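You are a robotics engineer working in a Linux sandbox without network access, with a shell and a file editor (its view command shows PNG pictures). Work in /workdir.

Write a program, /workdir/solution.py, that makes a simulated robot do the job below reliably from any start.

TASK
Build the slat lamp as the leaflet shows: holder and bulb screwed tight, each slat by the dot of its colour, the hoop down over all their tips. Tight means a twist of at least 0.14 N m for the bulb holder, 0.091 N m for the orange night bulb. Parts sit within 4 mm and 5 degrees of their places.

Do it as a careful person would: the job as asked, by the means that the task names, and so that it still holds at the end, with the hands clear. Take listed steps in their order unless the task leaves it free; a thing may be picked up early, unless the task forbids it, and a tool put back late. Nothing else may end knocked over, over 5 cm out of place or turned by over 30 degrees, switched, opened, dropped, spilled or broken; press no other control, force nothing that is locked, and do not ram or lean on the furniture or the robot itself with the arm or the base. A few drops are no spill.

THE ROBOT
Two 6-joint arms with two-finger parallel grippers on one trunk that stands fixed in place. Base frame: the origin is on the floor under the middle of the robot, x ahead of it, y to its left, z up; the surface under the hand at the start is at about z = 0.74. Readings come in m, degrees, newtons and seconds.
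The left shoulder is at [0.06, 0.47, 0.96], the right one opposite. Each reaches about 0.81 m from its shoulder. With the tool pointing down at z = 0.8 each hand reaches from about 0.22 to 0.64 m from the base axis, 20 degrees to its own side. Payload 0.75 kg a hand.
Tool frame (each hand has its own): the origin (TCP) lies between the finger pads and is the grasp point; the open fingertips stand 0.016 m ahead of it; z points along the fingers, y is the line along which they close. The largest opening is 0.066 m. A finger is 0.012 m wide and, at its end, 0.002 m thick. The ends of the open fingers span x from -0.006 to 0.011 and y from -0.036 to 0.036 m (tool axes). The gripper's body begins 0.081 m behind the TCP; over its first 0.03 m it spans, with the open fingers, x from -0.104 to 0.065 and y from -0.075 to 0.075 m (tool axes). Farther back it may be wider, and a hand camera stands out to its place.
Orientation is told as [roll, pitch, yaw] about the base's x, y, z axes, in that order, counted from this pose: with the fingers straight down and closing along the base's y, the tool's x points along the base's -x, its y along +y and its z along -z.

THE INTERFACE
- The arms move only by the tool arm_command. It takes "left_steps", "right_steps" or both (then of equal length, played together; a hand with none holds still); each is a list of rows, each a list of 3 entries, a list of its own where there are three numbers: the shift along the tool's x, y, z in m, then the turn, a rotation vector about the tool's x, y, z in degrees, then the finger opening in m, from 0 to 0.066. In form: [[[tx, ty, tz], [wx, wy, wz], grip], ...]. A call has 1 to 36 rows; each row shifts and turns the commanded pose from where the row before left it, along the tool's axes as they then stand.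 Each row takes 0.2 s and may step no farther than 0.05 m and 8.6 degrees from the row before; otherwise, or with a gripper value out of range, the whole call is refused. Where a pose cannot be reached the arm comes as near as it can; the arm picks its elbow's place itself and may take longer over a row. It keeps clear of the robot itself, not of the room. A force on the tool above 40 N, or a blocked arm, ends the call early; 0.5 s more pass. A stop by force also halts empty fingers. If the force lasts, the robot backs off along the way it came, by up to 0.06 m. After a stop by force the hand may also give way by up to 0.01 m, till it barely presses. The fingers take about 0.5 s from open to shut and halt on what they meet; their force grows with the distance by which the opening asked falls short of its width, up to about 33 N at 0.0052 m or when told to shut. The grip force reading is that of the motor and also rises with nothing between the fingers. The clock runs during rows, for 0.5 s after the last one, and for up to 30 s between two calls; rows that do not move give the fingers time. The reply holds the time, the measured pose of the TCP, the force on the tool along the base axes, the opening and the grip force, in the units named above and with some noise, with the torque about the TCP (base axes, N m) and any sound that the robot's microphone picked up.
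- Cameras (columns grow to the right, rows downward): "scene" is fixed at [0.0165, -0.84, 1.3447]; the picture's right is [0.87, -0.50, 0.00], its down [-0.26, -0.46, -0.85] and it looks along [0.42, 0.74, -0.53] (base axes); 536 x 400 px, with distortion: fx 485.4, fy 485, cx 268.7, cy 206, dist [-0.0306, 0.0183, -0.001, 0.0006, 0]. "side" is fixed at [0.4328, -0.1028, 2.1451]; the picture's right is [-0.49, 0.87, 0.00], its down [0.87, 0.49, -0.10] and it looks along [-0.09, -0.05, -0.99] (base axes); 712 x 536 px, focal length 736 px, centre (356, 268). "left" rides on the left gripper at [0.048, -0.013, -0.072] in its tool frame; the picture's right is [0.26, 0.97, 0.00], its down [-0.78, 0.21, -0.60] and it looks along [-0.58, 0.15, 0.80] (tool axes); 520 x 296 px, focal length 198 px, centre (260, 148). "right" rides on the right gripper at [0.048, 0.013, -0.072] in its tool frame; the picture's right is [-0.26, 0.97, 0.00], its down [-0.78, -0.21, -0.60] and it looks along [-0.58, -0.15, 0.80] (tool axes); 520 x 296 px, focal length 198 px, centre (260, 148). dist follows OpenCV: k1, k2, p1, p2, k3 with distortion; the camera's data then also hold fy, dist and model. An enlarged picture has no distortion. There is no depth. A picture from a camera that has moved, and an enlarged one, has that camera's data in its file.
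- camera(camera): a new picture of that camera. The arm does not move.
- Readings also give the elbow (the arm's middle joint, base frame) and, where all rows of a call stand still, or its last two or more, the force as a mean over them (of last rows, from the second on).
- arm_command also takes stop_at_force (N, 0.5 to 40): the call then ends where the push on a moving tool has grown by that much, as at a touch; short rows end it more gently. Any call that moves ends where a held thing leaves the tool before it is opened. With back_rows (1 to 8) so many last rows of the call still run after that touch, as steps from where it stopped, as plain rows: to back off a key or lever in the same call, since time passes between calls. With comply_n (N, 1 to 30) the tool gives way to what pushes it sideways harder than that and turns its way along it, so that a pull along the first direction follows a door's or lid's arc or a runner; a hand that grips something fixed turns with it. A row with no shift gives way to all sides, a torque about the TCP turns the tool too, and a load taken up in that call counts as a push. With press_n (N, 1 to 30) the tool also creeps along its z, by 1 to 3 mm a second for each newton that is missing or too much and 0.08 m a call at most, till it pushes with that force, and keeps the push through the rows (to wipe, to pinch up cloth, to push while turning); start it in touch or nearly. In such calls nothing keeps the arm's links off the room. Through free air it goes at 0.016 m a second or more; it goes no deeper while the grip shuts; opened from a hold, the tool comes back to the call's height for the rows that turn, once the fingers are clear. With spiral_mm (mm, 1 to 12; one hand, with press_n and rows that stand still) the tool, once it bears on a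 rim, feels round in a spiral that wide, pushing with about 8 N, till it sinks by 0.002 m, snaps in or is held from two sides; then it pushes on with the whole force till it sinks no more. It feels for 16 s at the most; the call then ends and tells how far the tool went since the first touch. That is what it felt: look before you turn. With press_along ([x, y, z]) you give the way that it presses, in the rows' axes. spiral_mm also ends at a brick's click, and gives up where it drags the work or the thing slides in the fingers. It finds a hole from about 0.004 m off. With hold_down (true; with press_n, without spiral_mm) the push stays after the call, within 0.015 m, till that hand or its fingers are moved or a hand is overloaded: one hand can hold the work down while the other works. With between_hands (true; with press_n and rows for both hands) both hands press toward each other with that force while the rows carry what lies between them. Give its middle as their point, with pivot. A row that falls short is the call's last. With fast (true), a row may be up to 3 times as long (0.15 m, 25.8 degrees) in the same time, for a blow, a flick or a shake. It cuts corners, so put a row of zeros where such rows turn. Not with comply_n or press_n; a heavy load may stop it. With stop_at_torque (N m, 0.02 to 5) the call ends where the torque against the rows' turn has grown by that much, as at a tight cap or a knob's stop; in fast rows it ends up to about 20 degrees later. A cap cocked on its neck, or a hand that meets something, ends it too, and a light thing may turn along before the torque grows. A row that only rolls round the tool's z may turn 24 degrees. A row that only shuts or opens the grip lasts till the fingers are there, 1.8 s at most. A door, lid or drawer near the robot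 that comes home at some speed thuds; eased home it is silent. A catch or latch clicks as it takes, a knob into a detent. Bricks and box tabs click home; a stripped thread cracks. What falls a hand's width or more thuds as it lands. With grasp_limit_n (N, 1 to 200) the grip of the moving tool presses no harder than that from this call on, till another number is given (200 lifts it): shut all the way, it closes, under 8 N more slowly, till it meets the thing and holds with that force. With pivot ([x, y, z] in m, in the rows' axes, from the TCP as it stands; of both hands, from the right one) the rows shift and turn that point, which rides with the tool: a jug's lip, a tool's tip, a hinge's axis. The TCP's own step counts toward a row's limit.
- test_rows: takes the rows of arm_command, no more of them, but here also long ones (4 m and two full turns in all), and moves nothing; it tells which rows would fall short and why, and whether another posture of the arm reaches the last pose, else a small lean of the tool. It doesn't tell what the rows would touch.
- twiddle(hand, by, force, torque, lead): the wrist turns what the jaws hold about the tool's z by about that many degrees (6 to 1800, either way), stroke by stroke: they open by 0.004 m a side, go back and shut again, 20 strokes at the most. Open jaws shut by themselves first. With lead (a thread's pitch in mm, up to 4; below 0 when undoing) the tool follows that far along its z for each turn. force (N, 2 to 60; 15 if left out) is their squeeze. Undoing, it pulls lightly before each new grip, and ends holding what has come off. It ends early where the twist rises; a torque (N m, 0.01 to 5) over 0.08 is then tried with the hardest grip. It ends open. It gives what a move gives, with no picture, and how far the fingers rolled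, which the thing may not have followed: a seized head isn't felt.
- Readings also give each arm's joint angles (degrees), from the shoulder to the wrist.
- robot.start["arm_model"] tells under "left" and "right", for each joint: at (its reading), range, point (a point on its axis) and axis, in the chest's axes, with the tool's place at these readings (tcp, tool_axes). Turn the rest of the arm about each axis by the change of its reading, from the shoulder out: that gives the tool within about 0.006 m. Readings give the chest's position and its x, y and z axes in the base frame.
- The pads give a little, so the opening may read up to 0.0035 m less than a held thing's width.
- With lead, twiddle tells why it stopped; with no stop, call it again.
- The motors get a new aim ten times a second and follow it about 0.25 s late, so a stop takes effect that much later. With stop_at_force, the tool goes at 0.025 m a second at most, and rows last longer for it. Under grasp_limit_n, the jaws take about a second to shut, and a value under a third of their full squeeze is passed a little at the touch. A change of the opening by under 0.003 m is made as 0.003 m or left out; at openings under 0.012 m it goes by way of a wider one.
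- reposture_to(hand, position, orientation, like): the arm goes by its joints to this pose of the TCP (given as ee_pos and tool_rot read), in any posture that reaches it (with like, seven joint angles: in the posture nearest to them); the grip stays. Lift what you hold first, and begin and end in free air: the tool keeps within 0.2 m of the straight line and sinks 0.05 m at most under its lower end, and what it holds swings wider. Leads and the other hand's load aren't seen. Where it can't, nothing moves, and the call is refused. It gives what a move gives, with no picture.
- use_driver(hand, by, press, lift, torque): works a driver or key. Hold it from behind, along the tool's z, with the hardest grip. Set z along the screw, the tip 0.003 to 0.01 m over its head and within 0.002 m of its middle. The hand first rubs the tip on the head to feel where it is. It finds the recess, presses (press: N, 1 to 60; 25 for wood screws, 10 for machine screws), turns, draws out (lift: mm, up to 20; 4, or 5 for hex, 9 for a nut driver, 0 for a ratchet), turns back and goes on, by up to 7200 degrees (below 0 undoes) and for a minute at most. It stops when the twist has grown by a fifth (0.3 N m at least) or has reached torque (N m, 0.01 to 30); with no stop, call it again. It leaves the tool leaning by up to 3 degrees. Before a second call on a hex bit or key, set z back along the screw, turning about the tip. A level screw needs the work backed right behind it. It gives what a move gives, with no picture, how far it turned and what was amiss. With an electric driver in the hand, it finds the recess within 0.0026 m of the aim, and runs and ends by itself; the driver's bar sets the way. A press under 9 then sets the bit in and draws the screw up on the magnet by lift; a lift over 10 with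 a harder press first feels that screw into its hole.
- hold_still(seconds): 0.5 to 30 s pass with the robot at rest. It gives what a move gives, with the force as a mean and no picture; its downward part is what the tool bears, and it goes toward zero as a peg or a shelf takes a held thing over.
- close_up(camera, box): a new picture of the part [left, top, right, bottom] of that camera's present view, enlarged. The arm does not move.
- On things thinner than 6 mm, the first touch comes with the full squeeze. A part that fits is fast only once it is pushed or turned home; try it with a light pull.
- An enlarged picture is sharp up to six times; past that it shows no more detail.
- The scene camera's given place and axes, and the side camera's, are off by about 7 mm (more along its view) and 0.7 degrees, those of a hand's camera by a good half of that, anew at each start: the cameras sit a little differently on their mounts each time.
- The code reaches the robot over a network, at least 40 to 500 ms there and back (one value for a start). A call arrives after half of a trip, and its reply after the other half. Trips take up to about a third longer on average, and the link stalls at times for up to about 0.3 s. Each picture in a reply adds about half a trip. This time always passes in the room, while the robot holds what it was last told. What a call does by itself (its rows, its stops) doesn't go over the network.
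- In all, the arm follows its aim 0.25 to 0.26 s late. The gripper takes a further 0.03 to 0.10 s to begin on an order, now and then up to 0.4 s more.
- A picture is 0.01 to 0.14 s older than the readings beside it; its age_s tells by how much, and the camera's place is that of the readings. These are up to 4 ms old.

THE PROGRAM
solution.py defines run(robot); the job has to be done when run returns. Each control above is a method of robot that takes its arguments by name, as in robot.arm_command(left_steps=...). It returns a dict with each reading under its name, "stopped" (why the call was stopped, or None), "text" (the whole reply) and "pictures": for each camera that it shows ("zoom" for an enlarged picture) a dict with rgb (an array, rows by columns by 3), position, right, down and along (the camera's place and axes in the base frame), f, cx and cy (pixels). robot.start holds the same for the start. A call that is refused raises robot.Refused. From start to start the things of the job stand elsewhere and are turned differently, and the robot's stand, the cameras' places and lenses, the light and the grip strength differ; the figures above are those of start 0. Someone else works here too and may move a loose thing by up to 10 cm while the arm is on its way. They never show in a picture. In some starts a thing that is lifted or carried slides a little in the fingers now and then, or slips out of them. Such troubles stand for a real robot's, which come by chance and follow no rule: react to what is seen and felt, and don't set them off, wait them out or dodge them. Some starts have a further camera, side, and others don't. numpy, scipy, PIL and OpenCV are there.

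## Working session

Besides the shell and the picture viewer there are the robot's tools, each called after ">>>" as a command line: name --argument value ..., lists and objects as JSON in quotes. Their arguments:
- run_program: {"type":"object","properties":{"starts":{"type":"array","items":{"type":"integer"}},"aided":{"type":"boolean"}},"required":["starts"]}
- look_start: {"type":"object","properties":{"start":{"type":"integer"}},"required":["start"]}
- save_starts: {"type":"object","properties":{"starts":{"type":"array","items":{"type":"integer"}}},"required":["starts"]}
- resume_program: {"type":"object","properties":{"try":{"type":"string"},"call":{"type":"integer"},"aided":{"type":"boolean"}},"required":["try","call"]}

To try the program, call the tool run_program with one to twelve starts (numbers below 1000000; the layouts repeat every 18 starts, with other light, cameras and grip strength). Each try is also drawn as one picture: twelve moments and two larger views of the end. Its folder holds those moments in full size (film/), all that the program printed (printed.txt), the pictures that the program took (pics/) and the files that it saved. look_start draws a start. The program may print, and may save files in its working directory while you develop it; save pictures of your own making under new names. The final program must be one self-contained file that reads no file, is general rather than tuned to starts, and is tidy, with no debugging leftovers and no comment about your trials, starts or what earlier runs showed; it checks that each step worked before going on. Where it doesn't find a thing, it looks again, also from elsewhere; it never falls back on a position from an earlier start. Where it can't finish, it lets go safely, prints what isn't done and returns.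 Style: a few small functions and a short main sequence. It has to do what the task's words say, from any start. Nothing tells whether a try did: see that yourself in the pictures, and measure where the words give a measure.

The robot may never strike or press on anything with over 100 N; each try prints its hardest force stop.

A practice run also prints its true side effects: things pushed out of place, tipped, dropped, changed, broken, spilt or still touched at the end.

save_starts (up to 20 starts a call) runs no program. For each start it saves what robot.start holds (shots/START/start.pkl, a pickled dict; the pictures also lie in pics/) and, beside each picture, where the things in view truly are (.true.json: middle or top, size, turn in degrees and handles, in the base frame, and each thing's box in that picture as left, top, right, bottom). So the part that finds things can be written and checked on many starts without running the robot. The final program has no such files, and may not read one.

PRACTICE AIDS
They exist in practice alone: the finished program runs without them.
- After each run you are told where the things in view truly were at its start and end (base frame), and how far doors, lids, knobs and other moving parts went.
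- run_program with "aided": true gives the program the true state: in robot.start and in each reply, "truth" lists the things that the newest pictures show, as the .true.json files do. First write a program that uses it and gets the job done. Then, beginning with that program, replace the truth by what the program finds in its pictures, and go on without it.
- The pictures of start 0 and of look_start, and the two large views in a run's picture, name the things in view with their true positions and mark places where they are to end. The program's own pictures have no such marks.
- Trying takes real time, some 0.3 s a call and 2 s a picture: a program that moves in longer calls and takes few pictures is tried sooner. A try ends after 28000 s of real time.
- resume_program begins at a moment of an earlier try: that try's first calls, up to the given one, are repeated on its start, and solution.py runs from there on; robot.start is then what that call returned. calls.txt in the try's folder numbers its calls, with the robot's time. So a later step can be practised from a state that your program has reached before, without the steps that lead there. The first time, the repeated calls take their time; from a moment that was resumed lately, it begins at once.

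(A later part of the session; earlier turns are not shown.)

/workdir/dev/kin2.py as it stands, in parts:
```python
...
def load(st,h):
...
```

View /workdir/m.png

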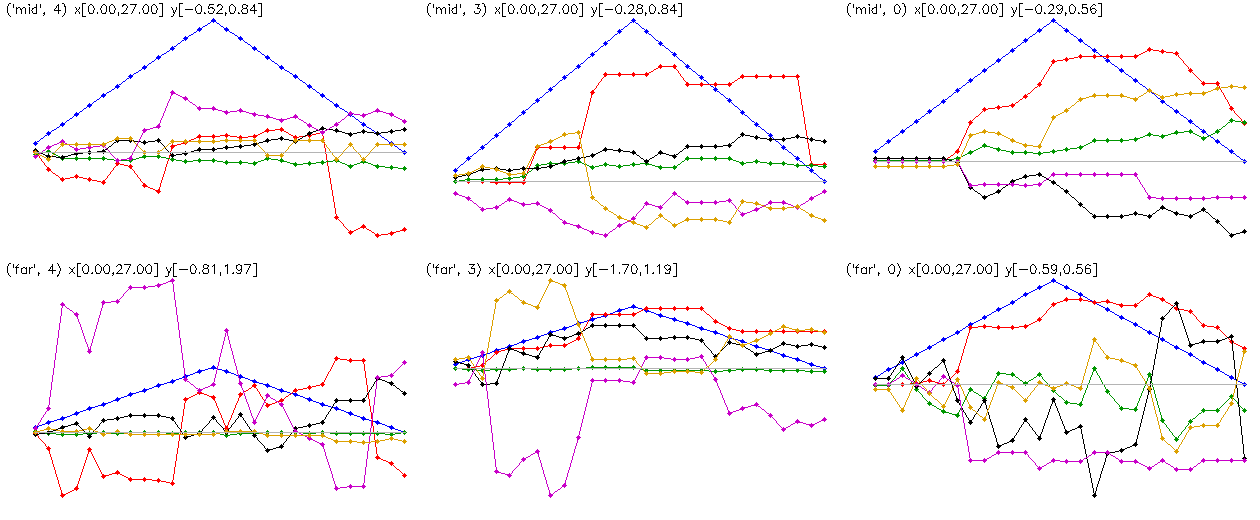

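```bash
cd /workdir && ls -la . src dev runs && cat src/10_head.py
```

```text
.:
total 5556
drwxr-xr-x  9 agent agent    4096 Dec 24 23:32 .
drwxr-xr-x 22 root  root     4096 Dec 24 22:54 ..
drwxr-xr-x  2 agent agent    4096 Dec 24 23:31 __pycache__
drwxr-xr-x  2 agent agent    4096 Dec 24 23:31 dev
-rw-r--r--  1 agent agent   55518 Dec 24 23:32 m.png
-rw-r--r--  1 agent agent 2754294 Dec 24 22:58 m_scene0.png
-rw-r--r--  1 agent agent 2804817 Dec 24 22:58 m_scene1.png
-rwxr-xr-x  1 agent agent     263 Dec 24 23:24 mk.sh
-rw-r--r--  1 agent agent     626 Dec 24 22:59 mont.py
drwxr-xr-x  2 agent agent    4096 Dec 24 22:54 pics
drwxr-xr-x 12 agent agent    4096 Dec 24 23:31 runs
drwxr-xr-x 20 agent agent    4096 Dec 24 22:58 shots
-rw-r--r--  1 agent agent   17529 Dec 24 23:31 solution.py
drwxr-xr-x  2 agent agent    4096 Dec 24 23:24 src
drwxr-xr-x  3 agent agent    4096 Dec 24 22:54 start0
-rw-r--r--  1 agent agent     855 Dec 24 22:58 summ.py

dev:
total 54680
drwxr-xr-x 2 agent agent     4096 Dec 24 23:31 .
drwxr-xr-x 9 agent agent     4096 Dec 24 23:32 ..
-rw-r--r-- 1 agent agent     1482 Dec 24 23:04 base0.py
-rw-r--r-- 1 agent agent     2555 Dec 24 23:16 base1.py
-rw-r--r-- 1 agent agent     1684 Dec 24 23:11 kin.py
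-rw-r--r-- 1 agent agent     2636 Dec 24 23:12 kin2.py
-rw-r--r-- 1 agent agent     1831 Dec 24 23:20 kin3.py
-rw-r--r-- 1 agent agent     1927 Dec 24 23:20 kin4.py
-rw-r--r-- 1 agent agent    16066 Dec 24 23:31 lib.py
-rw-r--r-- 1 agent agent      853 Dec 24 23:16 plot.py
-rw-r--r-- 1 agent agent    58668 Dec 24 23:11 pnp0.pkl
-rw-r--r-- 1 agent agent     3818 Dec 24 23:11 pnp0.py
-rw-r--r-- 1 agent agent    58476 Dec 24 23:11 pnp13.pkl
-rw-r--r-- 1 agent agent    58812 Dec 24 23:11 pnp7.pkl
-rw-r--r-- 1 agent agent      862 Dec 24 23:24 rec.py
-rw-r--r-- 1 agent agent      601 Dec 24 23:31 t.py
-rw-r--r-- 1 agent agent     3513 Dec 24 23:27 t_survey.py
-rw-r--r-- 1 agent agent 55733052 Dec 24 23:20 views0.pkl
-rw-r--r-- 1 agent agent     2483 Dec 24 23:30 vw.py

runs:
total 48
drwxr-xr-x 12 agent agent 4096 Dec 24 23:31 .
drwxr-xr-x  9 agent agent 4096 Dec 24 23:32 ..
drwxr-xr-x  4 agent agent 4096 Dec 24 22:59 002_start4
drwxr-xr-x  4 agent agent 4096 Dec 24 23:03 003_start0
drwxr-xr-x  4 agent agent 4096 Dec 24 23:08 004_start0
drwxr-xr-x  4 agent agent 4096 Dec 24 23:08 004_start13
drwxr-xr-x  4 agent agent 4096 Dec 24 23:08 004_start7
drwxr-xr-x  4 agent agent 4096 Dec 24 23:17 005_start1
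drwxr-xr-x  4 agent agent 4096 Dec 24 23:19 006_start1
drwxr-xr-x  4 agent agent 4096 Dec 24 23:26 007_start14
drwxr-xr-x  4 agent agent 4096 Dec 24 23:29 008_start14
drwxr-xr-x  4 agent agent 4096 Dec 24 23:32 009_start1

src:
total 28
drwxr-xr-x 2 agent agent 4096 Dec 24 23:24 .
drwxr-xr-x 9 agent agent 4096 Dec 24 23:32 ..
-rw-r--r-- 1 agent agent 5656 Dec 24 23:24 10_head.py
-rw-r--r-- 1 agent agent 6511 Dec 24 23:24 20_arm.py
-rw-r--r-- 1 agent agent 3899 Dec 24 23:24 30_lamp.py
"""Builds the slat lamp: holder, bulb, twelve slats and the hoop, in the leaflet's order.

The arms' readings are some degrees off, so each arm first calibrates itself on the dots of the
lamp's base. After that every part is measured in the hand cameras before it is taken, while it is
held and once it is placed. Lengths are in metres, angles in radians, places in the base frame.
"""
import itertools

import cv2
import numpy as np
from scipy.optimize import least_squares
from scipy.sparse.csgraph import dijkstra
from scipy.spatial.transform import Rotation

MM, DEG = 0.001, np.pi / 180
X, Y, Z = np.eye(3)

# The kit.
TABLE_Z, MAT_Z, RACK_Z, DISC_Z = 0.740, 0.751, 0.771, 0.781
DOT_RING, DOT_RADIUS, SLOT_RING = 57 * MM, 4.3 * MM, 48 * MM
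SLOT_ANGLES = np.arange(12) * 30 * DEG

# The arms.
UPPER_ARM, FOREARM, HAND, REACH = 0.30594, 0.3, 0.1997, 0.602
JOINT_LOW = np.array([-170, -178, 0, -170, 12, -171]) * DEG
JOINT_HIGH = np.array([170, -12, 160, 170, 122, 171]) * DEG
FRICTION = np.array([0.15, 1.05, 0.25, 0.1, 0.05, 0.05]) * DEG
WIDE = 0.066


class Trouble(Exception):
    """A step that did not work."""


# ---------------------------------------------------------------- geometry

def unit(v):
    return v / np.linalg.norm(v, axis=-1, keepdims=True)


def turn(rotvec):
    return Rotation.from_rotvec(rotvec).as_matrix()


def rotvec(matrix):
    return Rotation.from_matrix(matrix).as_rotvec()


def about(axis, angle):
    """Rotation matrices about the x, y or z axis (0, 1, 2), for one angle or an array of them."""
    i, j = (axis + 1) % 3, (axis + 2) % 3
    m = np.zeros(np.shape(angle) + (3, 3))
    m[..., axis, axis] = 1
    m[..., i, i] = m[..., j, j] = np.cos(angle)
    m[..., j, i] = np.sin(angle)
    m[..., i, j] = -m[..., j, i]
    return m


def heading(angle):
    return np.stack([np.cos(angle), np.sin(angle), np.zeros_like(angle)], -1)


def pose(position=(0, 0, 0), axes=np.eye(3)):
    position = np.asarray(position, float)
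    m = np.zeros(np.broadcast_shapes(position.shape[:-1], axes.shape[:-2]) + (4, 4))
    m[..., :3, :3], m[..., :3, 3], m[..., 3, 3] = axes, position, 1
    return m


def place(frame, points):
    """Points given in a frame, in the frame's parent."""
    return points @ frame[:3, :3].T + frame[:3, 3]


def shifted(frame, shift):
    return pose(shift) @ frame


def nudged(frame, change):
    """The frame after a shift and a turn (six numbers) along and about its own axes."""
    return frame @ pose(change[:3], turn(change[3:6]))


def downward(yaw, lean=0.0, roll=0.0):
    """Axes of a tool that points down, turned by yaw, then tipped about its own y and x."""
    return about(2, yaw) @ np.diag([-1.0, 1, -1]) @ about(1, lean) @ about(0, roll)


inverse = np.linalg.inv
WRIST_TO_TOOL = np.array([[0, 0, 1.0], [0, 1, 0], [-1, 0, 0]])


def links(shoulder, q):
    """Elbow, wrist and tool frame at the joint angles q."""
    upper = about(2, q[..., 0]) @ about(1, q[..., 1])
    fore = upper @ about(1, q[..., 2])
    axes = fore @ about(0, q[..., 3]) @ about(1, q[..., 4]) @ about(0, q[..., 5]) @ WRIST_TO_TOOL
    elbow = shoulder + UPPER_ARM * upper[..., 0]
    wrist = elbow + FOREARM * fore[..., 0]
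    return elbow, wrist, pose(wrist + HAND * axes[..., 2], axes)


def joint_angles(shoulder, tool):
    """Joint angles, elbow up, for a tool frame; the arm is straight where it is out of reach."""
    w = tool[..., :3, 3] - HAND * tool[..., :3, 2] - shoulder
    span = np.linalg.norm(w, axis=-1)
    bend = np.arccos(np.clip((span ** 2 - UPPER_ARM ** 2 - FOREARM ** 2) / (2 * UPPER_ARM * FOREARM), -1, 1))
    waist = np.arctan2(w[..., 1], w[..., 0])
    lift = -np.arcsin(w[..., 2] / span) - np.arctan2(FOREARM * np.sin(bend), UPPER_ARM + FOREARM * np.cos(bend))
    m = np.swapaxes(about(2, waist) @ about(1, lift + bend), -1, -2) @ tool[..., :3, :3] @ WRIST_TO_TOOL.T
    return np.stack([waist, lift, bend, np.arctan2(m[..., 1, 0], -m[..., 2, 0]),
                     np.arccos(np.clip(m[..., 0, 0], -1, 1)), np.arctan2(m[..., 0, 1], m[..., 0, 2])], -1)


def camera_frame(picture):
    axes = np.array([picture["right"], picture["down"], picture["along"]]).T
    return pose(picture["position"], turn(rotvec(axes)))


class View:
    """A picture together with the true frame of its camera."""

    def __init__(self, picture, frame, joints=None):
        self.rgb = np.asarray(picture["rgb"])
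        self.focal, self.centre = picture["f"], np.array([picture["cx"], picture["cy"]])
        self.frame, self.joints = frame, joints

    def pixels(self, points, frame=None):
        frame = self.frame if frame is None else frame
        local = (points - frame[:3, 3]) @ frame[:3, :3]
        return local[..., :2] / np.maximum(local[..., 2:], 1e-3) * self.focal + self.centre

    def shows(self, pixels, margin=1):
        return np.all((pixels > margin) & (pixels < np.array(self.rgb.shape[1::-1]) - margin), -1)

    def colours(self, pixels, image=None):
        """Colours at a two-dimensional array of pixels."""
        image = self.rgb if image is None else image
        u = np.clip(pixels - 0.5, -9, 9999).astype(np.float32)
        return cv2.remap(image, u, None, cv2.INTER_LINEAR, borderMode=cv2.BORDER_REPLICATE).astype(np.float32)

    def from_above(self, middle, half, step):
        """The level square round a point as seen from straight above: columns along x, rows along y."""
        return self.colours(self.pixels(level_grid(middle, half, step)))


def level_grid(middle, half, step):
    count = int(round(half / step))
    line = np.arange(-count, count + 1) * step
    return middle + line[None, :, None] * X + line[:, None, None] * Y
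```

```bash
cd /workdir && cat src/20_arm.py src/30_lamp.py
```

```text
# ---------------------------------------------------------------- the arms

class Arm:
    """One arm with its hand camera. Its poses are true ones: the readings corrected by calibration."""

    # How large the errors may be: joint offsets, shift of the arm's stand, shift and turn of the camera.
    ERROR_SIZE = np.r_[np.array([1, 0.5, 0.5, 2.5, 2.5, 4]) * DEG, [8 * MM] * 3, [4 * MM] * 3, [0.4 * DEG] * 3]

    def __init__(self, robot, side):
        self.robot, self.side, self.reply = robot, side, robot.start
        self.read_shoulder = np.add(robot.start["chest position"], robot.start["arm_model"][side]["point"][1])
        self.command = self.read_pose()
        self.read_mount = inverse(self.command) @ camera_frame(robot.start["pictures"][side])
        self.size = np.array(robot.start["pictures"][side]["rgb"].shape[1::-1])
        self.lens = View(robot.start["pictures"][side], None)
        self.errors, self.sightings = np.zeros(15), []
        self.goal, self.drive, self.trim = self.joints(), np.zeros(6), np.zeros(6)
        self.opening = WIDE

    def read(self, name):
        return np.array(self.reply[f"{self.side}_{name}"], float)

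    def read_pose(self):
        axes = Rotation.from_euler("xyz", self.read("tool_rot"), degrees=True).as_matrix()
        return pose(self.read("ee_pos"), axes @ downward(0.0))

    def joints(self):
        return joint_angles(self.read_shoulder, self.read_pose())

    @property
    def shoulder(self):
        return self.read_shoulder + self.errors[6:9]

    @property
    def mount(self):
        return nudged(self.read_mount, self.errors[9:])

    def tool(self, q=None):
        return links(self.shoulder, (self.joints() if q is None else q) + self.errors[:6])[2]

    def solve(self, tool):
        return joint_angles(self.shoulder, tool) - self.errors[:6]

    def reaches(self, tool, reach=REACH):
        q = self.solve(tool)
        span = np.linalg.norm(tool[..., :3, 3] - HAND * tool[..., :3, 2] - self.shoulder, axis=-1)
        return (span < reach) & np.all((q > JOINT_LOW) & (q < JOINT_HIGH), -1)

    def send(self, commands, **options):
        """Plays commanded tool frames, one a row. Tells whether all of them were played."""
        for first in range(0, len(commands), 36):
            rows = []
            for command in commands[first:first + 36]:
                step = inverse(self.command) @ command
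                rows.append([step[:3, 3].tolist(), (rotvec(step[:3, :3]) / DEG).tolist(), float(self.opening)])
                self.command = command
            self.reply = self.robot.arm_command(**{f"{self.side}_steps": rows}, **options)
            if self.reply["stopped"]:
                self.resume()
                return False
        return True

    def resume(self):
        """Takes the present pose as the commanded one, after a call that moved the arm by itself."""
        self.command, self.goal = self.read_pose(), self.joints()
        self.drive, self.trim = np.zeros(6), np.zeros(6)

    def follow(self, path, rest=1, **options):
        """Runs through joint angles, one set a row, leading each joint by what its friction holds back."""
        commands = []
        for q in list(path) + [path[-1]] * rest:
            change = q - self.goal
            self.drive = np.where(abs(change) > 0.02 * DEG, np.sign(change), self.drive)
            commands.append(links(self.read_shoulder, q + self.trim + FRICTION * self.drive)[2])
            self.goal = q
        return self.send(commands, **options)

    def swing(self, *corners):
        """Moves through sets of joint angles, easing in and out of each."""
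        path, start = [], self.goal
        for end in corners:
            tools = self.tool(np.linspace(start, end, 9))
            steps = inverse(tools[:-1]) @ tools[1:]
            rows = 8 * max(np.linalg.norm(steps[:, :3, 3], axis=1).max() / 0.022,
                           np.linalg.norm(rotvec(steps[:, :3, :3]), axis=1).max() / (4.8 * DEG))
            ease = (1 - np.cos(np.linspace(0, np.pi, int(rows) + 4)[1:])) / 2
            path += list(start + ease[:, None] * (end - start))
            start = end
        self.trim = np.zeros(6)
        return self.follow(path)

    def slide(self, target, step=6 * MM, **options):
        """Moves the tool in a straight line."""
        start = self.tool(self.goal)
        shift, spin = target[:3, 3] - start[:3, 3], rotvec(target[:3, :3] @ start[:3, :3].T)
        rows = int(max(np.linalg.norm(shift) / step, np.linalg.norm(spin) / (3 * DEG))) + 1
        part = np.linspace(0, 1, rows + 1)[1:, None]
        return self.follow(self.solve(pose(start[:3, 3] + part * shift, turn(part * spin) @ start[:3, :3])), **options)

    def grip(self, opening, **options):
        self.opening = opening
        self.send([self.command] * 3, **options)
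        return float(self.read("width"))

    def look(self, points=None):
        """A new picture, enlarged round the given points if there are any."""
        if points is None:
            reply = self.robot.camera(camera=self.side)
        else:
            pixels = np.clip(self.lens.pixels(points, self.tool() @ self.mount), 0, self.size)
            low, high = pixels.min(0), pixels.max(0)
            size = self.size * np.clip(((high - low) / self.size).max(), 1 / 6, 1)
            corner = np.clip((low + high - size) / 2, 0, self.size - size)
            reply = self.robot.close_up(camera=self.side, box=np.r_[corner, corner + size].round().astype(int).tolist())
        picture, = reply["pictures"].values()
        q = joint_angles(self.read_shoulder, camera_frame(picture) @ inverse(self.read_mount))
        return View(picture, self.tool(q) @ self.mount, q)

    def calibrate(self):
        """Fits the arm's errors to all that it has seen of known points."""
        def misfit(scaled):
            self.errors = scaled * self.ERROR_SIZE
            cameras = self.tool(np.array([view.joints for view, _, _ in self.sightings])) @ self.mount
            off = [(view.pixels(points, camera) - pixels).ravel() / view.focal * 1000
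                   for camera, (view, points, pixels) in zip(cameras, self.sightings)]
            return np.concatenate(off + [scaled])

        for loss in ("linear", "soft_l1"):
            left = misfit(least_squares(misfit, self.errors / self.ERROR_SIZE, loss=loss).x)
        for view, _, _ in self.sightings:
            view.frame = self.tool(view.joints) @ self.mount
        return np.median(abs(left[:-15]))


# ---------------------------------------------------------------- seeing the lamp's base

def dots_of(lamp):
    return place(lamp, DOT_RING * heading(SLOT_ANGLES))


def find_slot_ring(view, middle, half):
    """Where the ring of dark slots shows near a point: its score and the pixels of the dots round it."""
    top = view.from_above(middle, half + 0.06, MM).max(2)
    dark = cv2.morphologyEx(top, cv2.MORPH_BLACKHAT, np.ones((9, 9), np.uint8))
    grid = level_grid(np.zeros(3), 0.06, MM)
    best = (-1, None)
    for scale, yaw in itertools.product(np.linspace(0.85, 1.15, 7), np.arange(-12, 13, 4) * DEG):
        outward = heading(SLOT_ANGLES + yaw)
        slots = (abs(grid @ outward.T - scale * SLOT_RING) < 2 * MM) & (abs(grid @ np.cross(Z, outward).T) < 9 * MM)
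        pattern = cv2.GaussianBlur(slots.any(2).astype(np.float32), (0, 0), 1.5)
        _, score, _, at = cv2.minMaxLoc(cv2.matchTemplate(dark, pattern, cv2.TM_CCOEFF_NORMED))
        if score > best[0]:
            centre = middle + np.array([at[0] * MM - half, at[1] * MM - half, 0])
            best = (score, view.pixels(centre + scale * DOT_RING * outward))
    return best


def find_dot(view, point, search):
    """The pixel of the round dot near a point of the disc, or None."""
    step = 0.25 * MM
    patch = view.from_above(point, search + 6 * MM, step)
    radius = np.linalg.norm(level_grid(np.zeros(3), 6 * MM, step), axis=2)
    window = (radius < DOT_RADIUS + 1.4 * MM).astype(np.float32)
    disc = np.clip((DOT_RADIUS - radius) / (0.6 * MM) + 0.5, 0, 1)
    disc = ((disc - np.average(disc, weights=window)) * window).astype(np.float32)
    explained, variation = 0, 60 * window.sum()
    for channel in cv2.split(patch):
        explained += cv2.matchTemplate(channel, disc, cv2.TM_CCORR) ** 2 / (disc ** 2).sum()
        variation += (cv2.matchTemplate(channel ** 2, window, cv2.TM_CCORR)
                      - cv2.matchTemplate(channel, window, cv2.TM_CCORR) ** 2 / window.sum())
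    match = explained / variation
    _, score, _, (i, j) = cv2.minMaxLoc(match)
    if score < 0.6 or not 0 < min(i, j) <= max(i, j) < len(match) - 1:
        return None
    peak = [k + (a - c) / (2 * (a - 2 * b + c)) for k, (a, b, c) in ((i, match[j, i - 1:i + 2]), (j, match[j - 1:j + 2, i]))]
    found = point + np.r_[np.array(peak) - (len(match) - 1) / 2, 0] * step
    return view.pixels(found) if view.shows(view.pixels(found + DOT_RADIUS * heading(SLOT_ANGLES))).all() else None


def find_dots(view, lamp, search):
    """The dots that show: their numbers and their pixels."""
    found = {k: find_dot(view, dot, search) for k, dot in enumerate(dots_of(lamp))}
    numbers = [k for k in found if found[k] is not None]
    return numbers, np.array([found[k] for k in numbers]).reshape(-1, 2)


def fit_lamp(view, lamp, numbers, pixels, free=np.array([50, 50, 30, 150, 150, 200]) * MM):
    """The lamp's frame that puts its dots at these pixels; free tells how far it may move each way."""
    def misfit(scaled):
        off = view.pixels(dots_of(nudged(lamp, scaled * free))[numbers]) - pixels
        return np.r_[off.ravel() / view.focal * 1000, scaled]

    rough = least_squares(misfit, np.zeros(6)).x
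    return nudged(lamp, least_squares(misfit, rough, loss="soft_l1").x * free)


def sight_lamp(view, lamp, half):
    """Dots of the empty base in a picture whose camera may be far off: their numbers and pixels, or None."""
    score, pixels = find_slot_ring(view, lamp[:3, 3], half)
    if score < 0.3:
        return None
    numbers, camera = list(range(12)), view.frame
    for search in (6 * MM, 4 * MM, 2 * MM):
        view.frame = lamp @ inverse(fit_lamp(view, lamp, numbers, pixels)) @ view.frame
        numbers, pixels = find_dots(view, lamp, search)
        if len(numbers) < 6:
            break
    view.frame = camera
    return (numbers, pixels) if len(numbers) >= 6 else None
```

```bash
cd /workdir && cat mk.sh dev/rec.py dev/t_survey.py dev/vw.py mont.py; cat dev/plot.py | head -40
```

```text
#!/bin/sh
# usage: mk.sh [test file]  -> development build; mk.sh final -> plain build
cd /workdir
if [ "$1" = final ]; then cat src/*.py > solution.py; else cat src/*.py $1 dev/rec.py > solution.py; fi
cat src/*.py > dev/lib.py
python3 -m py_compile solution.py
import pickle as _pk, time as _tm, traceback as _tb
np.set_printoptions(precision=2,suppress=True,linewidth=190)
class Rec:
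    def __init__(s,r): s._r=r; s.start=r.start; s.Refused=r.Refused; s.log=[]
    def __getattr__(s,n):
        f=getattr(s._r,n)
        def g(**k):
            try: o=f(**k)
            except s.Refused as e: s.log.append((n,k,str(e))); raise
            d=dict(o)
            if d.get('pictures'):
                d['pictures']={c:{**p,'rgb':cv2.imencode('.png',np.ascontiguousarray(p['rgb']))[1]} for c,p in o['pictures'].items()}
            s.log.append((n,k,d))
            if o.get('stopped'): print('   [stopped at call',len(s.log),n,o['stopped'],']')
            return o
        return g
_run=run
def run(robot):
    r=Rec(robot); globals()['REC']=r
    try: _run(r)
    finally: _pk.dump((r.start,r.log),open('log.pkl','wb'))
def lamp_points(lamp,r=0.07): return place(lamp,r*heading(SLOT_ANGLES))
def aim(arm,target,axes,dist,ang=22*DEG):
    d=axes@np.array([-np.sin(ang),0,np.cos(ang)])
    return pose(target-d*dist-axes@arm.mount[:3,3],axes)
def run(robot):
    R,L=Arm(robot,'right'),Arm(robot,'left')
    T={t['name']:t for t in robot.start['truth']}
    for a in(R,L): a.slide(shifted(a.tool(),[0,0,1.05-a.tool()[2,3]]),step=0.02)
    L.swing(L.solve(pose([0.3,0.5,1.05],downward(0.))))
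    lamp=pose([*T['slotted lamp base']['centre'][:2],DISC_Z]);o=lamp[:3,3]
    out=[]
    C=np.array([aim(R,o,downward(y*DEG,l*DEG,r*DEG),d) for y in range(-180,180,20) for l in(-30,-15,0,15,30) for r in(-25,0,25) for d in(.25,.3,.35)])
    C=C[R.reaches(C,0.59)&(C[:,2,3]>0.94)&(C[:,0,3]<o[0]+0.03)];Q=R.solve(C);print(len(C))
    ch=[np.argmin(np.linalg.norm(Q-R.goal,axis=1))]
    while len(ch)<10: ch.append(np.argmax(np.linalg.norm((Q[:,None]-Q[ch])*[2,1,1,2,2,1],axis=2).min(1)))
    for k in [ch[0]]+sorted(ch[1:],key=lambda k:Q[k,5]):
        t=C[k];yaw=Q[k]/DEG;dist=.3
        R.swing(R.solve(t))
        v=R.look(lamp_points(lamp,0.11 if len(R.sightings)<2 else 0.075));s=sight_lamp(v,lamp,0.06)
        if s is None: print('none');continue
        pre=np.abs(v.pixels(dots_of(lamp)[s[0]])-s[1]).mean()/v.focal*dist*1e3
        R.sightings.append((v,dots_of(lamp)[s[0]],s[1]));e=R.calibrate()
        print(yaw,len(s[0]),'pre',round(pre,2),'res',round(e,2),R.errors[:6]/DEG,R.errors[6:12]/MM,'track',(R.joints()-R.goal)/DEG)
        out.append(('cal',R.look()))
    def shot(name,target,yaw,lean,dist,r,roll=0):
        t=aim(R,np.array(target),downward(yaw*DEG,lean*DEG,roll*DEG),dist,30*DEG)
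        if not R.reaches(t): print('unreach',name);return
        up=shifted(t,[0,0,max(0,0.96-t[2,3])]);R.swing(R.solve(up));R.slide(t,step=0.015)
        out.append((name,R.look(target+r*np.r_[np.eye(3),-np.eye(3)])));R.slide(up,step=0.015)
    for y in(0,90,-60): shot('nipple',o+[0,0,0.0],y,10,0.27,0.02)
    shot('slot',o+[-.048,0,0],0,-20,0.24,0.02);shot('slot',o+[0,-.048,0],90,-20,0.24,0.02)
    shot('rack',o+[-.127,-.155,-0.01],0,-20,0.27,0.03);shot('rack',o+[-.127,-.155,-0.01],90,10,0.25,0.03);shot('top',o+[-.127,-.155,0.08],0,10,0.16,0.03)
    h=np.array(T['bulb holder']['centre']);b=np.array(T['orange night bulb']['centre'])
    hy=T['bulb holder']['yaw']
    for y,l in((hy,25),(hy+180,25),(hy+90,-25)): shot('holder',h,y,l,0.16,0.03)
    by=T['orange night bulb']['yaw']
    for y,l in((by+90,-25),(by-90,-25),(by,10)): shot('bulb',b,y,l,0.15,0.04)
    R.swing(R.solve(pose([0.3,-0.3,1.08],downward(0.,10*DEG))));out.append(('leaflet',R.look()))
    R.swing(R.solve(pose([0.35,-0.45,1.05],downward(70*DEG,10*DEG))));out.append(('leaflet',R.look()))
    # gripper from the scene camera
    sc=View(robot.start['pictures']['scene'],camera_frame(robot.start['pictures']['scene']))
    p=np.array([0.33,-0.3,1.0]);d=p+[0,0,0.08]-sc.frame[:3,3];az=np.arctan2(d[1],d[0]);el=np.arctan2(-d[2],np.hypot(*d[:2]))
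    print('az,el',az/DEG,el/DEG)
    for g,k in((WIDE,0),(0.003,0),(WIDE,1)):
        ax=about(2,az)@about(1,el)@downward(k*90*DEG)
        t=pose(p,ax);R.opening=g;R.swing(R.solve(t))
        u=sc.pixels(p-0.1*ax[:,2]);pic=robot.close_up(camera='scene',box=[int(max(0,u[0]-130)),int(max(0,u[1]-97)),int(max(0,u[0]-130)+260),int(max(0,u[1]-97)+194)])['pictures']['zoom']
        v=View(pic,camera_frame(pic));v.tool=R.tool();out.append(('grip',v))
    _pk.dump([(n,v.__dict__) for n,v in out],open('views.pkl','wb'))
import sys,pickle,glob
from lib import *
from PIL import Image, ImageDraw
np.set_printoptions(precision=2,suppress=True,linewidth=190)
def last(pat='*'): return sorted(glob.glob('/workdir/runs/'+pat))[-1]
def loadviews(d):
    out=[]
    for n,dd in pickle.load(open(d+'/views.pkl','rb')):
        v=View.__new__(View);v.__dict__=dd;out.append((n,v))
    return out
def sheet(ims,cols=3,scale=1,out='/workdir/m.png',names=None):
    ims=[Image.fromarray(np.clip(i,0,255).astype(np.uint8)) for i in ims]
    if scale!=1: ims=[i.resize((int(i.width*scale),int(i.height*scale)),Image.LANCZOS) for i in ims]
    w=max(i.width for i in ims);h=max(i.height for i in ims);m=Image.new('RGB',(w*min(cols,len(ims)),h*((len(ims)+cols-1)//cols)))
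    for k,i in enumerate(ims):
        ImageDraw.Draw(i).text((3,3),str(names[k] if names else k),fill=(255,0,255));m.paste(i,(k%cols*w,k//cols*h))
    m.save(out)
def draw(v,lines,im=None,col=(255,0,255),closed=False):
    im=np.ascontiguousarray(v.rgb.copy()) if im is None else im
    for P in lines:
        u=np.clip((v.pixels(np.array(P,float))-0.5)*16,-1e6,1e6).astype(np.int32);cv2.polylines(im,[u],closed,col,1,cv2.LINE_AA,4)
    return im
def gridim(v,o,ax,ay,half,step,tick):
    a=np.arange(-half,half+1e-9,step);P=o+a[None,:,None]*ax+a[:,None,None]*ay
    im=np.ascontiguousarray(v.colours(v.pixels(P)).astype(np.uint8));n=len(a);ov=im.copy()
    for t in np.arange(-int(half/tick),int(half/tick)+1):
        i=int(round((half+t*tick)/step));c=(255,0,0) if t==0 else (0,100,255)
        cv2.line(ov,(i,0),(i,n),c,1);cv2.line(ov,(0,i),(n,i),c,1)
    im=cv2.addWeighted(im,.7,ov,.3,0)
    for t in np.arange(-int(half/tick),int(half/tick)+1):
        i=int(round((half+t*tick)/step));cv2.putText(im,f'{t*tick*1e3:.0f}',(i-6,n-3),0,0.33,(255,0,0));cv2.putText(im,f'{t*tick*1e3:.0f}',(0,i+3),0,0.33,(255,0,0))
    return im
def startviews(s):
    d=pickle.load(open(f'/workdir/shots/{s}/start.pkl','rb'));import json
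    T={}
    for c in d['pictures']:
        for t in json.load(open(f'/workdir/shots/{s}/pics/000_{c}.true.json'))['things']: T[t['name']]=t
    return {c:View(p,camera_frame(p)) for c,p in d['pictures'].items()},T
def ray(v,u): return v.frame[:3,:3]@np.r_[(np.array(u)-v.centre)/v.focal,1]
def tri(*vu):
    A=0;b=0
    for v,u in vu:
        d=unit(ray(v,u));M=np.eye(3)-np.outer(d,d);A=A+M;b=b+M@v.frame[:3,3]
    return np.linalg.solve(A,b)
def onz(v,u,z):
    d=ray(v,u);return v.frame[:3,3]+d*(z-v.frame[2,3])/d[2]
import sys
from PIL import Image, ImageDraw
def mont(files,out,cols=3,scale=1):
    ims=[Image.open(f).convert('RGB') for f in files]
    ims=[i.resize((int(i.width*scale),int(i.height*scale)),Image.LANCZOS) for i in ims]
    w=max(i.width for i in ims);h=max(i.height for i in ims)
    rows=(len(ims)+cols-1)//cols
    m=Image.new('RGB',(w*cols,h*rows))
    for k,i in enumerate(ims):
        ImageDraw.Draw(i).text((3,3),files[k].split('/')[-1][:-4],fill=(255,0,255))
        m.paste(i,((k%cols)*w,(k//cols)*h))
    m.save(out)
if __name__=='__main__':
    mont(sys.argv[4:],sys.argv[1],int(sys.argv[2]),float(sys.argv[3]))
import numpy as np, cv2
def plots(series,out,cols=3,w=400,h=260):
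    rows=(len(series)+cols-1)//cols;im=np.full((rows*h,cols*w,3),255,np.uint8)
    for k,(name,curves) in enumerate(series):
        a=np.vstack([np.c_[x,y] for x,y in curves]);lo=a.min(0);hi=a.max(0)+1e-9;o=np.array([k%cols*w,k//cols*h])
        f=lambda p:(o+[35,h-25]+(p-lo)/(hi-lo)*[w-50,-(h-45)]).astype(int)
        for (x,y),c in zip(curves,[(255,0,0),(0,0,255),(0,150,0),(0,0,0),(200,0,200),(0,160,220)]*5):
            P=f(np.c_[x,y]);cv2.polylines(im,[P],False,c,1)
            for p in P: cv2.circle(im,tuple(p),2,c,-1)
        cv2.putText(im,f'{name} x[{lo[0]:.2f},{hi[0]:.2f}] y[{lo[1]:.2f},{hi[1]:.2f}]',tuple(o+[5,13]),0,0.42,(0,0,0))
        if lo[1]<0<hi[1]: cv2.line(im,tuple(f(np.array([lo[0],0]))),tuple(f(np.array([hi[0],0]))),(180,180,180))
    cv2.imwrite(out,im)
```

View /workdir/start0/pics/000_scene.png

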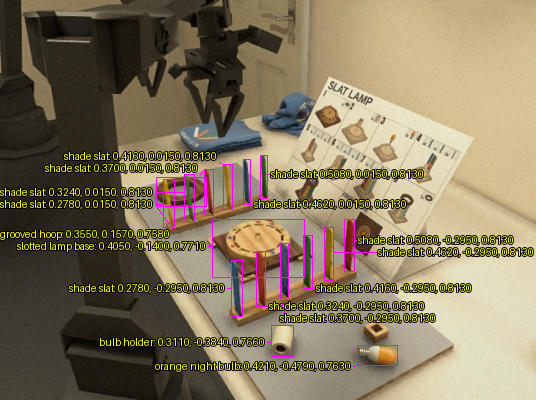

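View /workdir/start0/pics/000_side.png

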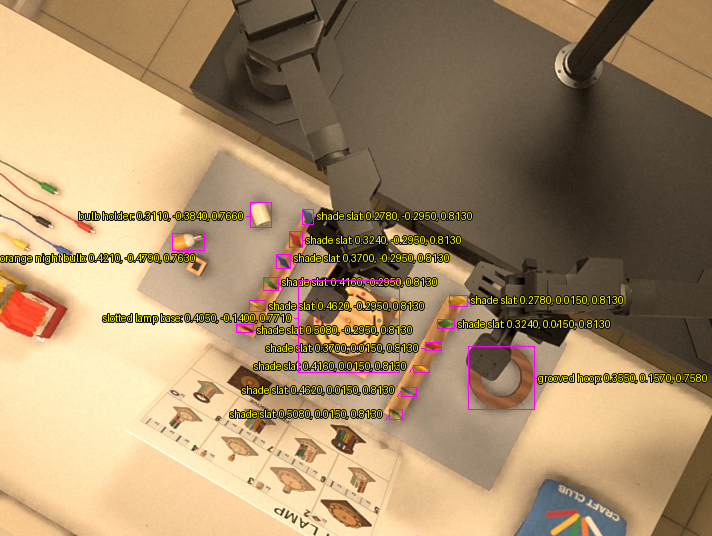

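```bash
cd /workdir && cat summ.py; python3 - <<'E'
import json
d=json.load(open('shots/0/pics/000_scene.true.json'))
print(d.keys())
for t in d['things']: print({k:v for k,v in t.items() if k!='box'})
E
nproc; free -g; python3 -c "import cv2,scipy,numpy;print(cv2.__version__,scipy.__version__,numpy.__version__)"
```

```text
import json,pickle,glob
for s in range(18):
    d=pickle.load(open(f'shots/{s}/start.pkl','rb'))
    th={}
    for c in d['pictures']:
        for t in json.load(open(f'shots/{s}/pics/000_{c}.true.json'))['things']:
            th[(t['name'],tuple(t['centre']))]=t
    print('==',s,list(d['pictures']),d['left_ee_pos'],d['right_ee_pos'],d['chest position'],d['arm_model']['left']['point'][1], d['pictures']['scene']['position'])
    sl=sorted([k[1] for k in th if 'slat' in k[0] and 'base' not in k[0]],key=lambda c:(round(c[1],1),c[0]))
    for k,t in th.items():
        if k[0]!='shade slat': print('  ',t['name'],t['centre'],t['size'],t['yaw'],t['tilt'],t['foot_top_z'])
    ss=[t for k,t in th.items() if k[0]=='shade slat']
    print('   slats',len(ss),sl[0],sl[5] if len(sl)>5 else '',sl[-1],set((tuple(t['size']),t['yaw'],t['tilt']) for t in ss))
dict_keys(['time_s', 'things'])
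{'name': 'shade slat', 'centre': [0.324, -0.295, 0.813], 'size': [0.018, 0.003, 0.125], 'yaw': -90.0, 'tilt': 2, 'foot_top_z': [0.751, 0.876]}
{'name': 'shade slat', 'centre': [0.278, 0.015, 0.813], 'size': [0.018, 0.003, 0.125], 'yaw': -90.0, 'tilt': 2, 'foot_top_z': [0.751, 0.876]}
{'name': 'shade slat', 'centre': [0.416, -0.295, 0.813], 'size': [0.018, 0.003, 0.125], 'yaw': -90.0, 'tilt': 2, 'foot_top_z': [0.751, 0.876]}
{'name': 'shade slat', 'centre': [0.462, 0.015, 0.813], 'size': [0.018, 0.003, 0.125], 'yaw': -90.0, 'tilt': 2, 'foot_top_z': [0.751, 0.876]}
{'name': 'shade slat', 'centre': [0.37, 0.015, 0.813], 'size': [0.018, 0.003, 0.125], 'yaw': -90.0, 'tilt': 2, 'foot_top_z': [0.751, 0.876]}
{'name': 'shade slat', 'centre': [0.462, -0.295, 0.813], 'size': [0.018, 0.003, 0.125], 'yaw': -90.0, 'tilt': 2, 'foot_top_z': [0.751, 0.876]}
{'name': 'shade slat', 'centre': [0.508, 0.015, 0.813], 'size': [0.018, 0.003, 0.125], 'yaw': -90.0, 'tilt': 2, 'foot_top_z': [0.751, 0.876]}
{'name': 'shade slat', 'centre': [0.278, -0.295, 0.813], 'size': [0.018, 0.003, 0.125], 'yaw': -90.0, 'tilt': 2, 'foot_top_z': [0.751, 0.876]}
{'name': 'shade slat', 'centre': [0.508, -0.295, 0.813], 'size': [0.018, 0.003, 0.125], 'yaw': -90.0, 'tilt': 2, 'foot_top_z': [0.751, 0.876]}
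{'name': 'shade slat', 'centre': [0.416, 0.015, 0.813], 'size': [0.018, 0.003, 0.125], 'yaw': -90.0, 'tilt': 2, 'foot_top_z': [0.751, 0.876]}
{'name': 'shade slat', 'centre': [0.324, 0.015, 0.813], 'size': [0.018, 0.003, 0.125], 'yaw': -90.0, 'tilt': 2, 'foot_top_z': [0.751, 0.876]}
{'name': 'shade slat', 'centre': [0.37, -0.295, 0.813], 'size': [0.018, 0.003, 0.125], 'yaw': -90.0, 'tilt': 2, 'foot_top_z': [0.751, 0.876]}
{'name': 'grooved hoop', 'centre': [0.355, 0.157, 0.758], 'size': [0.119, 0.119, 0.015], 'yaw': -81.0, 'tilt': 0, 'foot_top_z': [0.751, 0.766]}
{'name': 'bulb holder', 'centre': [0.311, -0.384, 0.766], 'size': [0.03, 0.03, 0.038], 'yaw': 48.0, 'tilt': 90, 'foot_top_z': [0.751, 0.781]}
{'name': 'orange night bulb', 'centre': [0.421, -0.479, 0.763], 'size': [0.026, 0.024, 0.06], 'yaw': 46.0, 'tilt': 89, 'foot_top_z': [0.75, 0.776]}
{'name': 'slotted lamp base', 'centre': [0.405, -0.14, 0.771], 'size': [0.14, 0.14, 0.04], 'yaw': -90.0, 'tilt': 0, 'foot_top_z': [0.751, 0.791]}
2
               total        used        free      shared  buff/cache   available
Mem:               3           0           3           0           0           3
Swap:              0           0           0
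4.12.0 1.16.1 2.3.5
```

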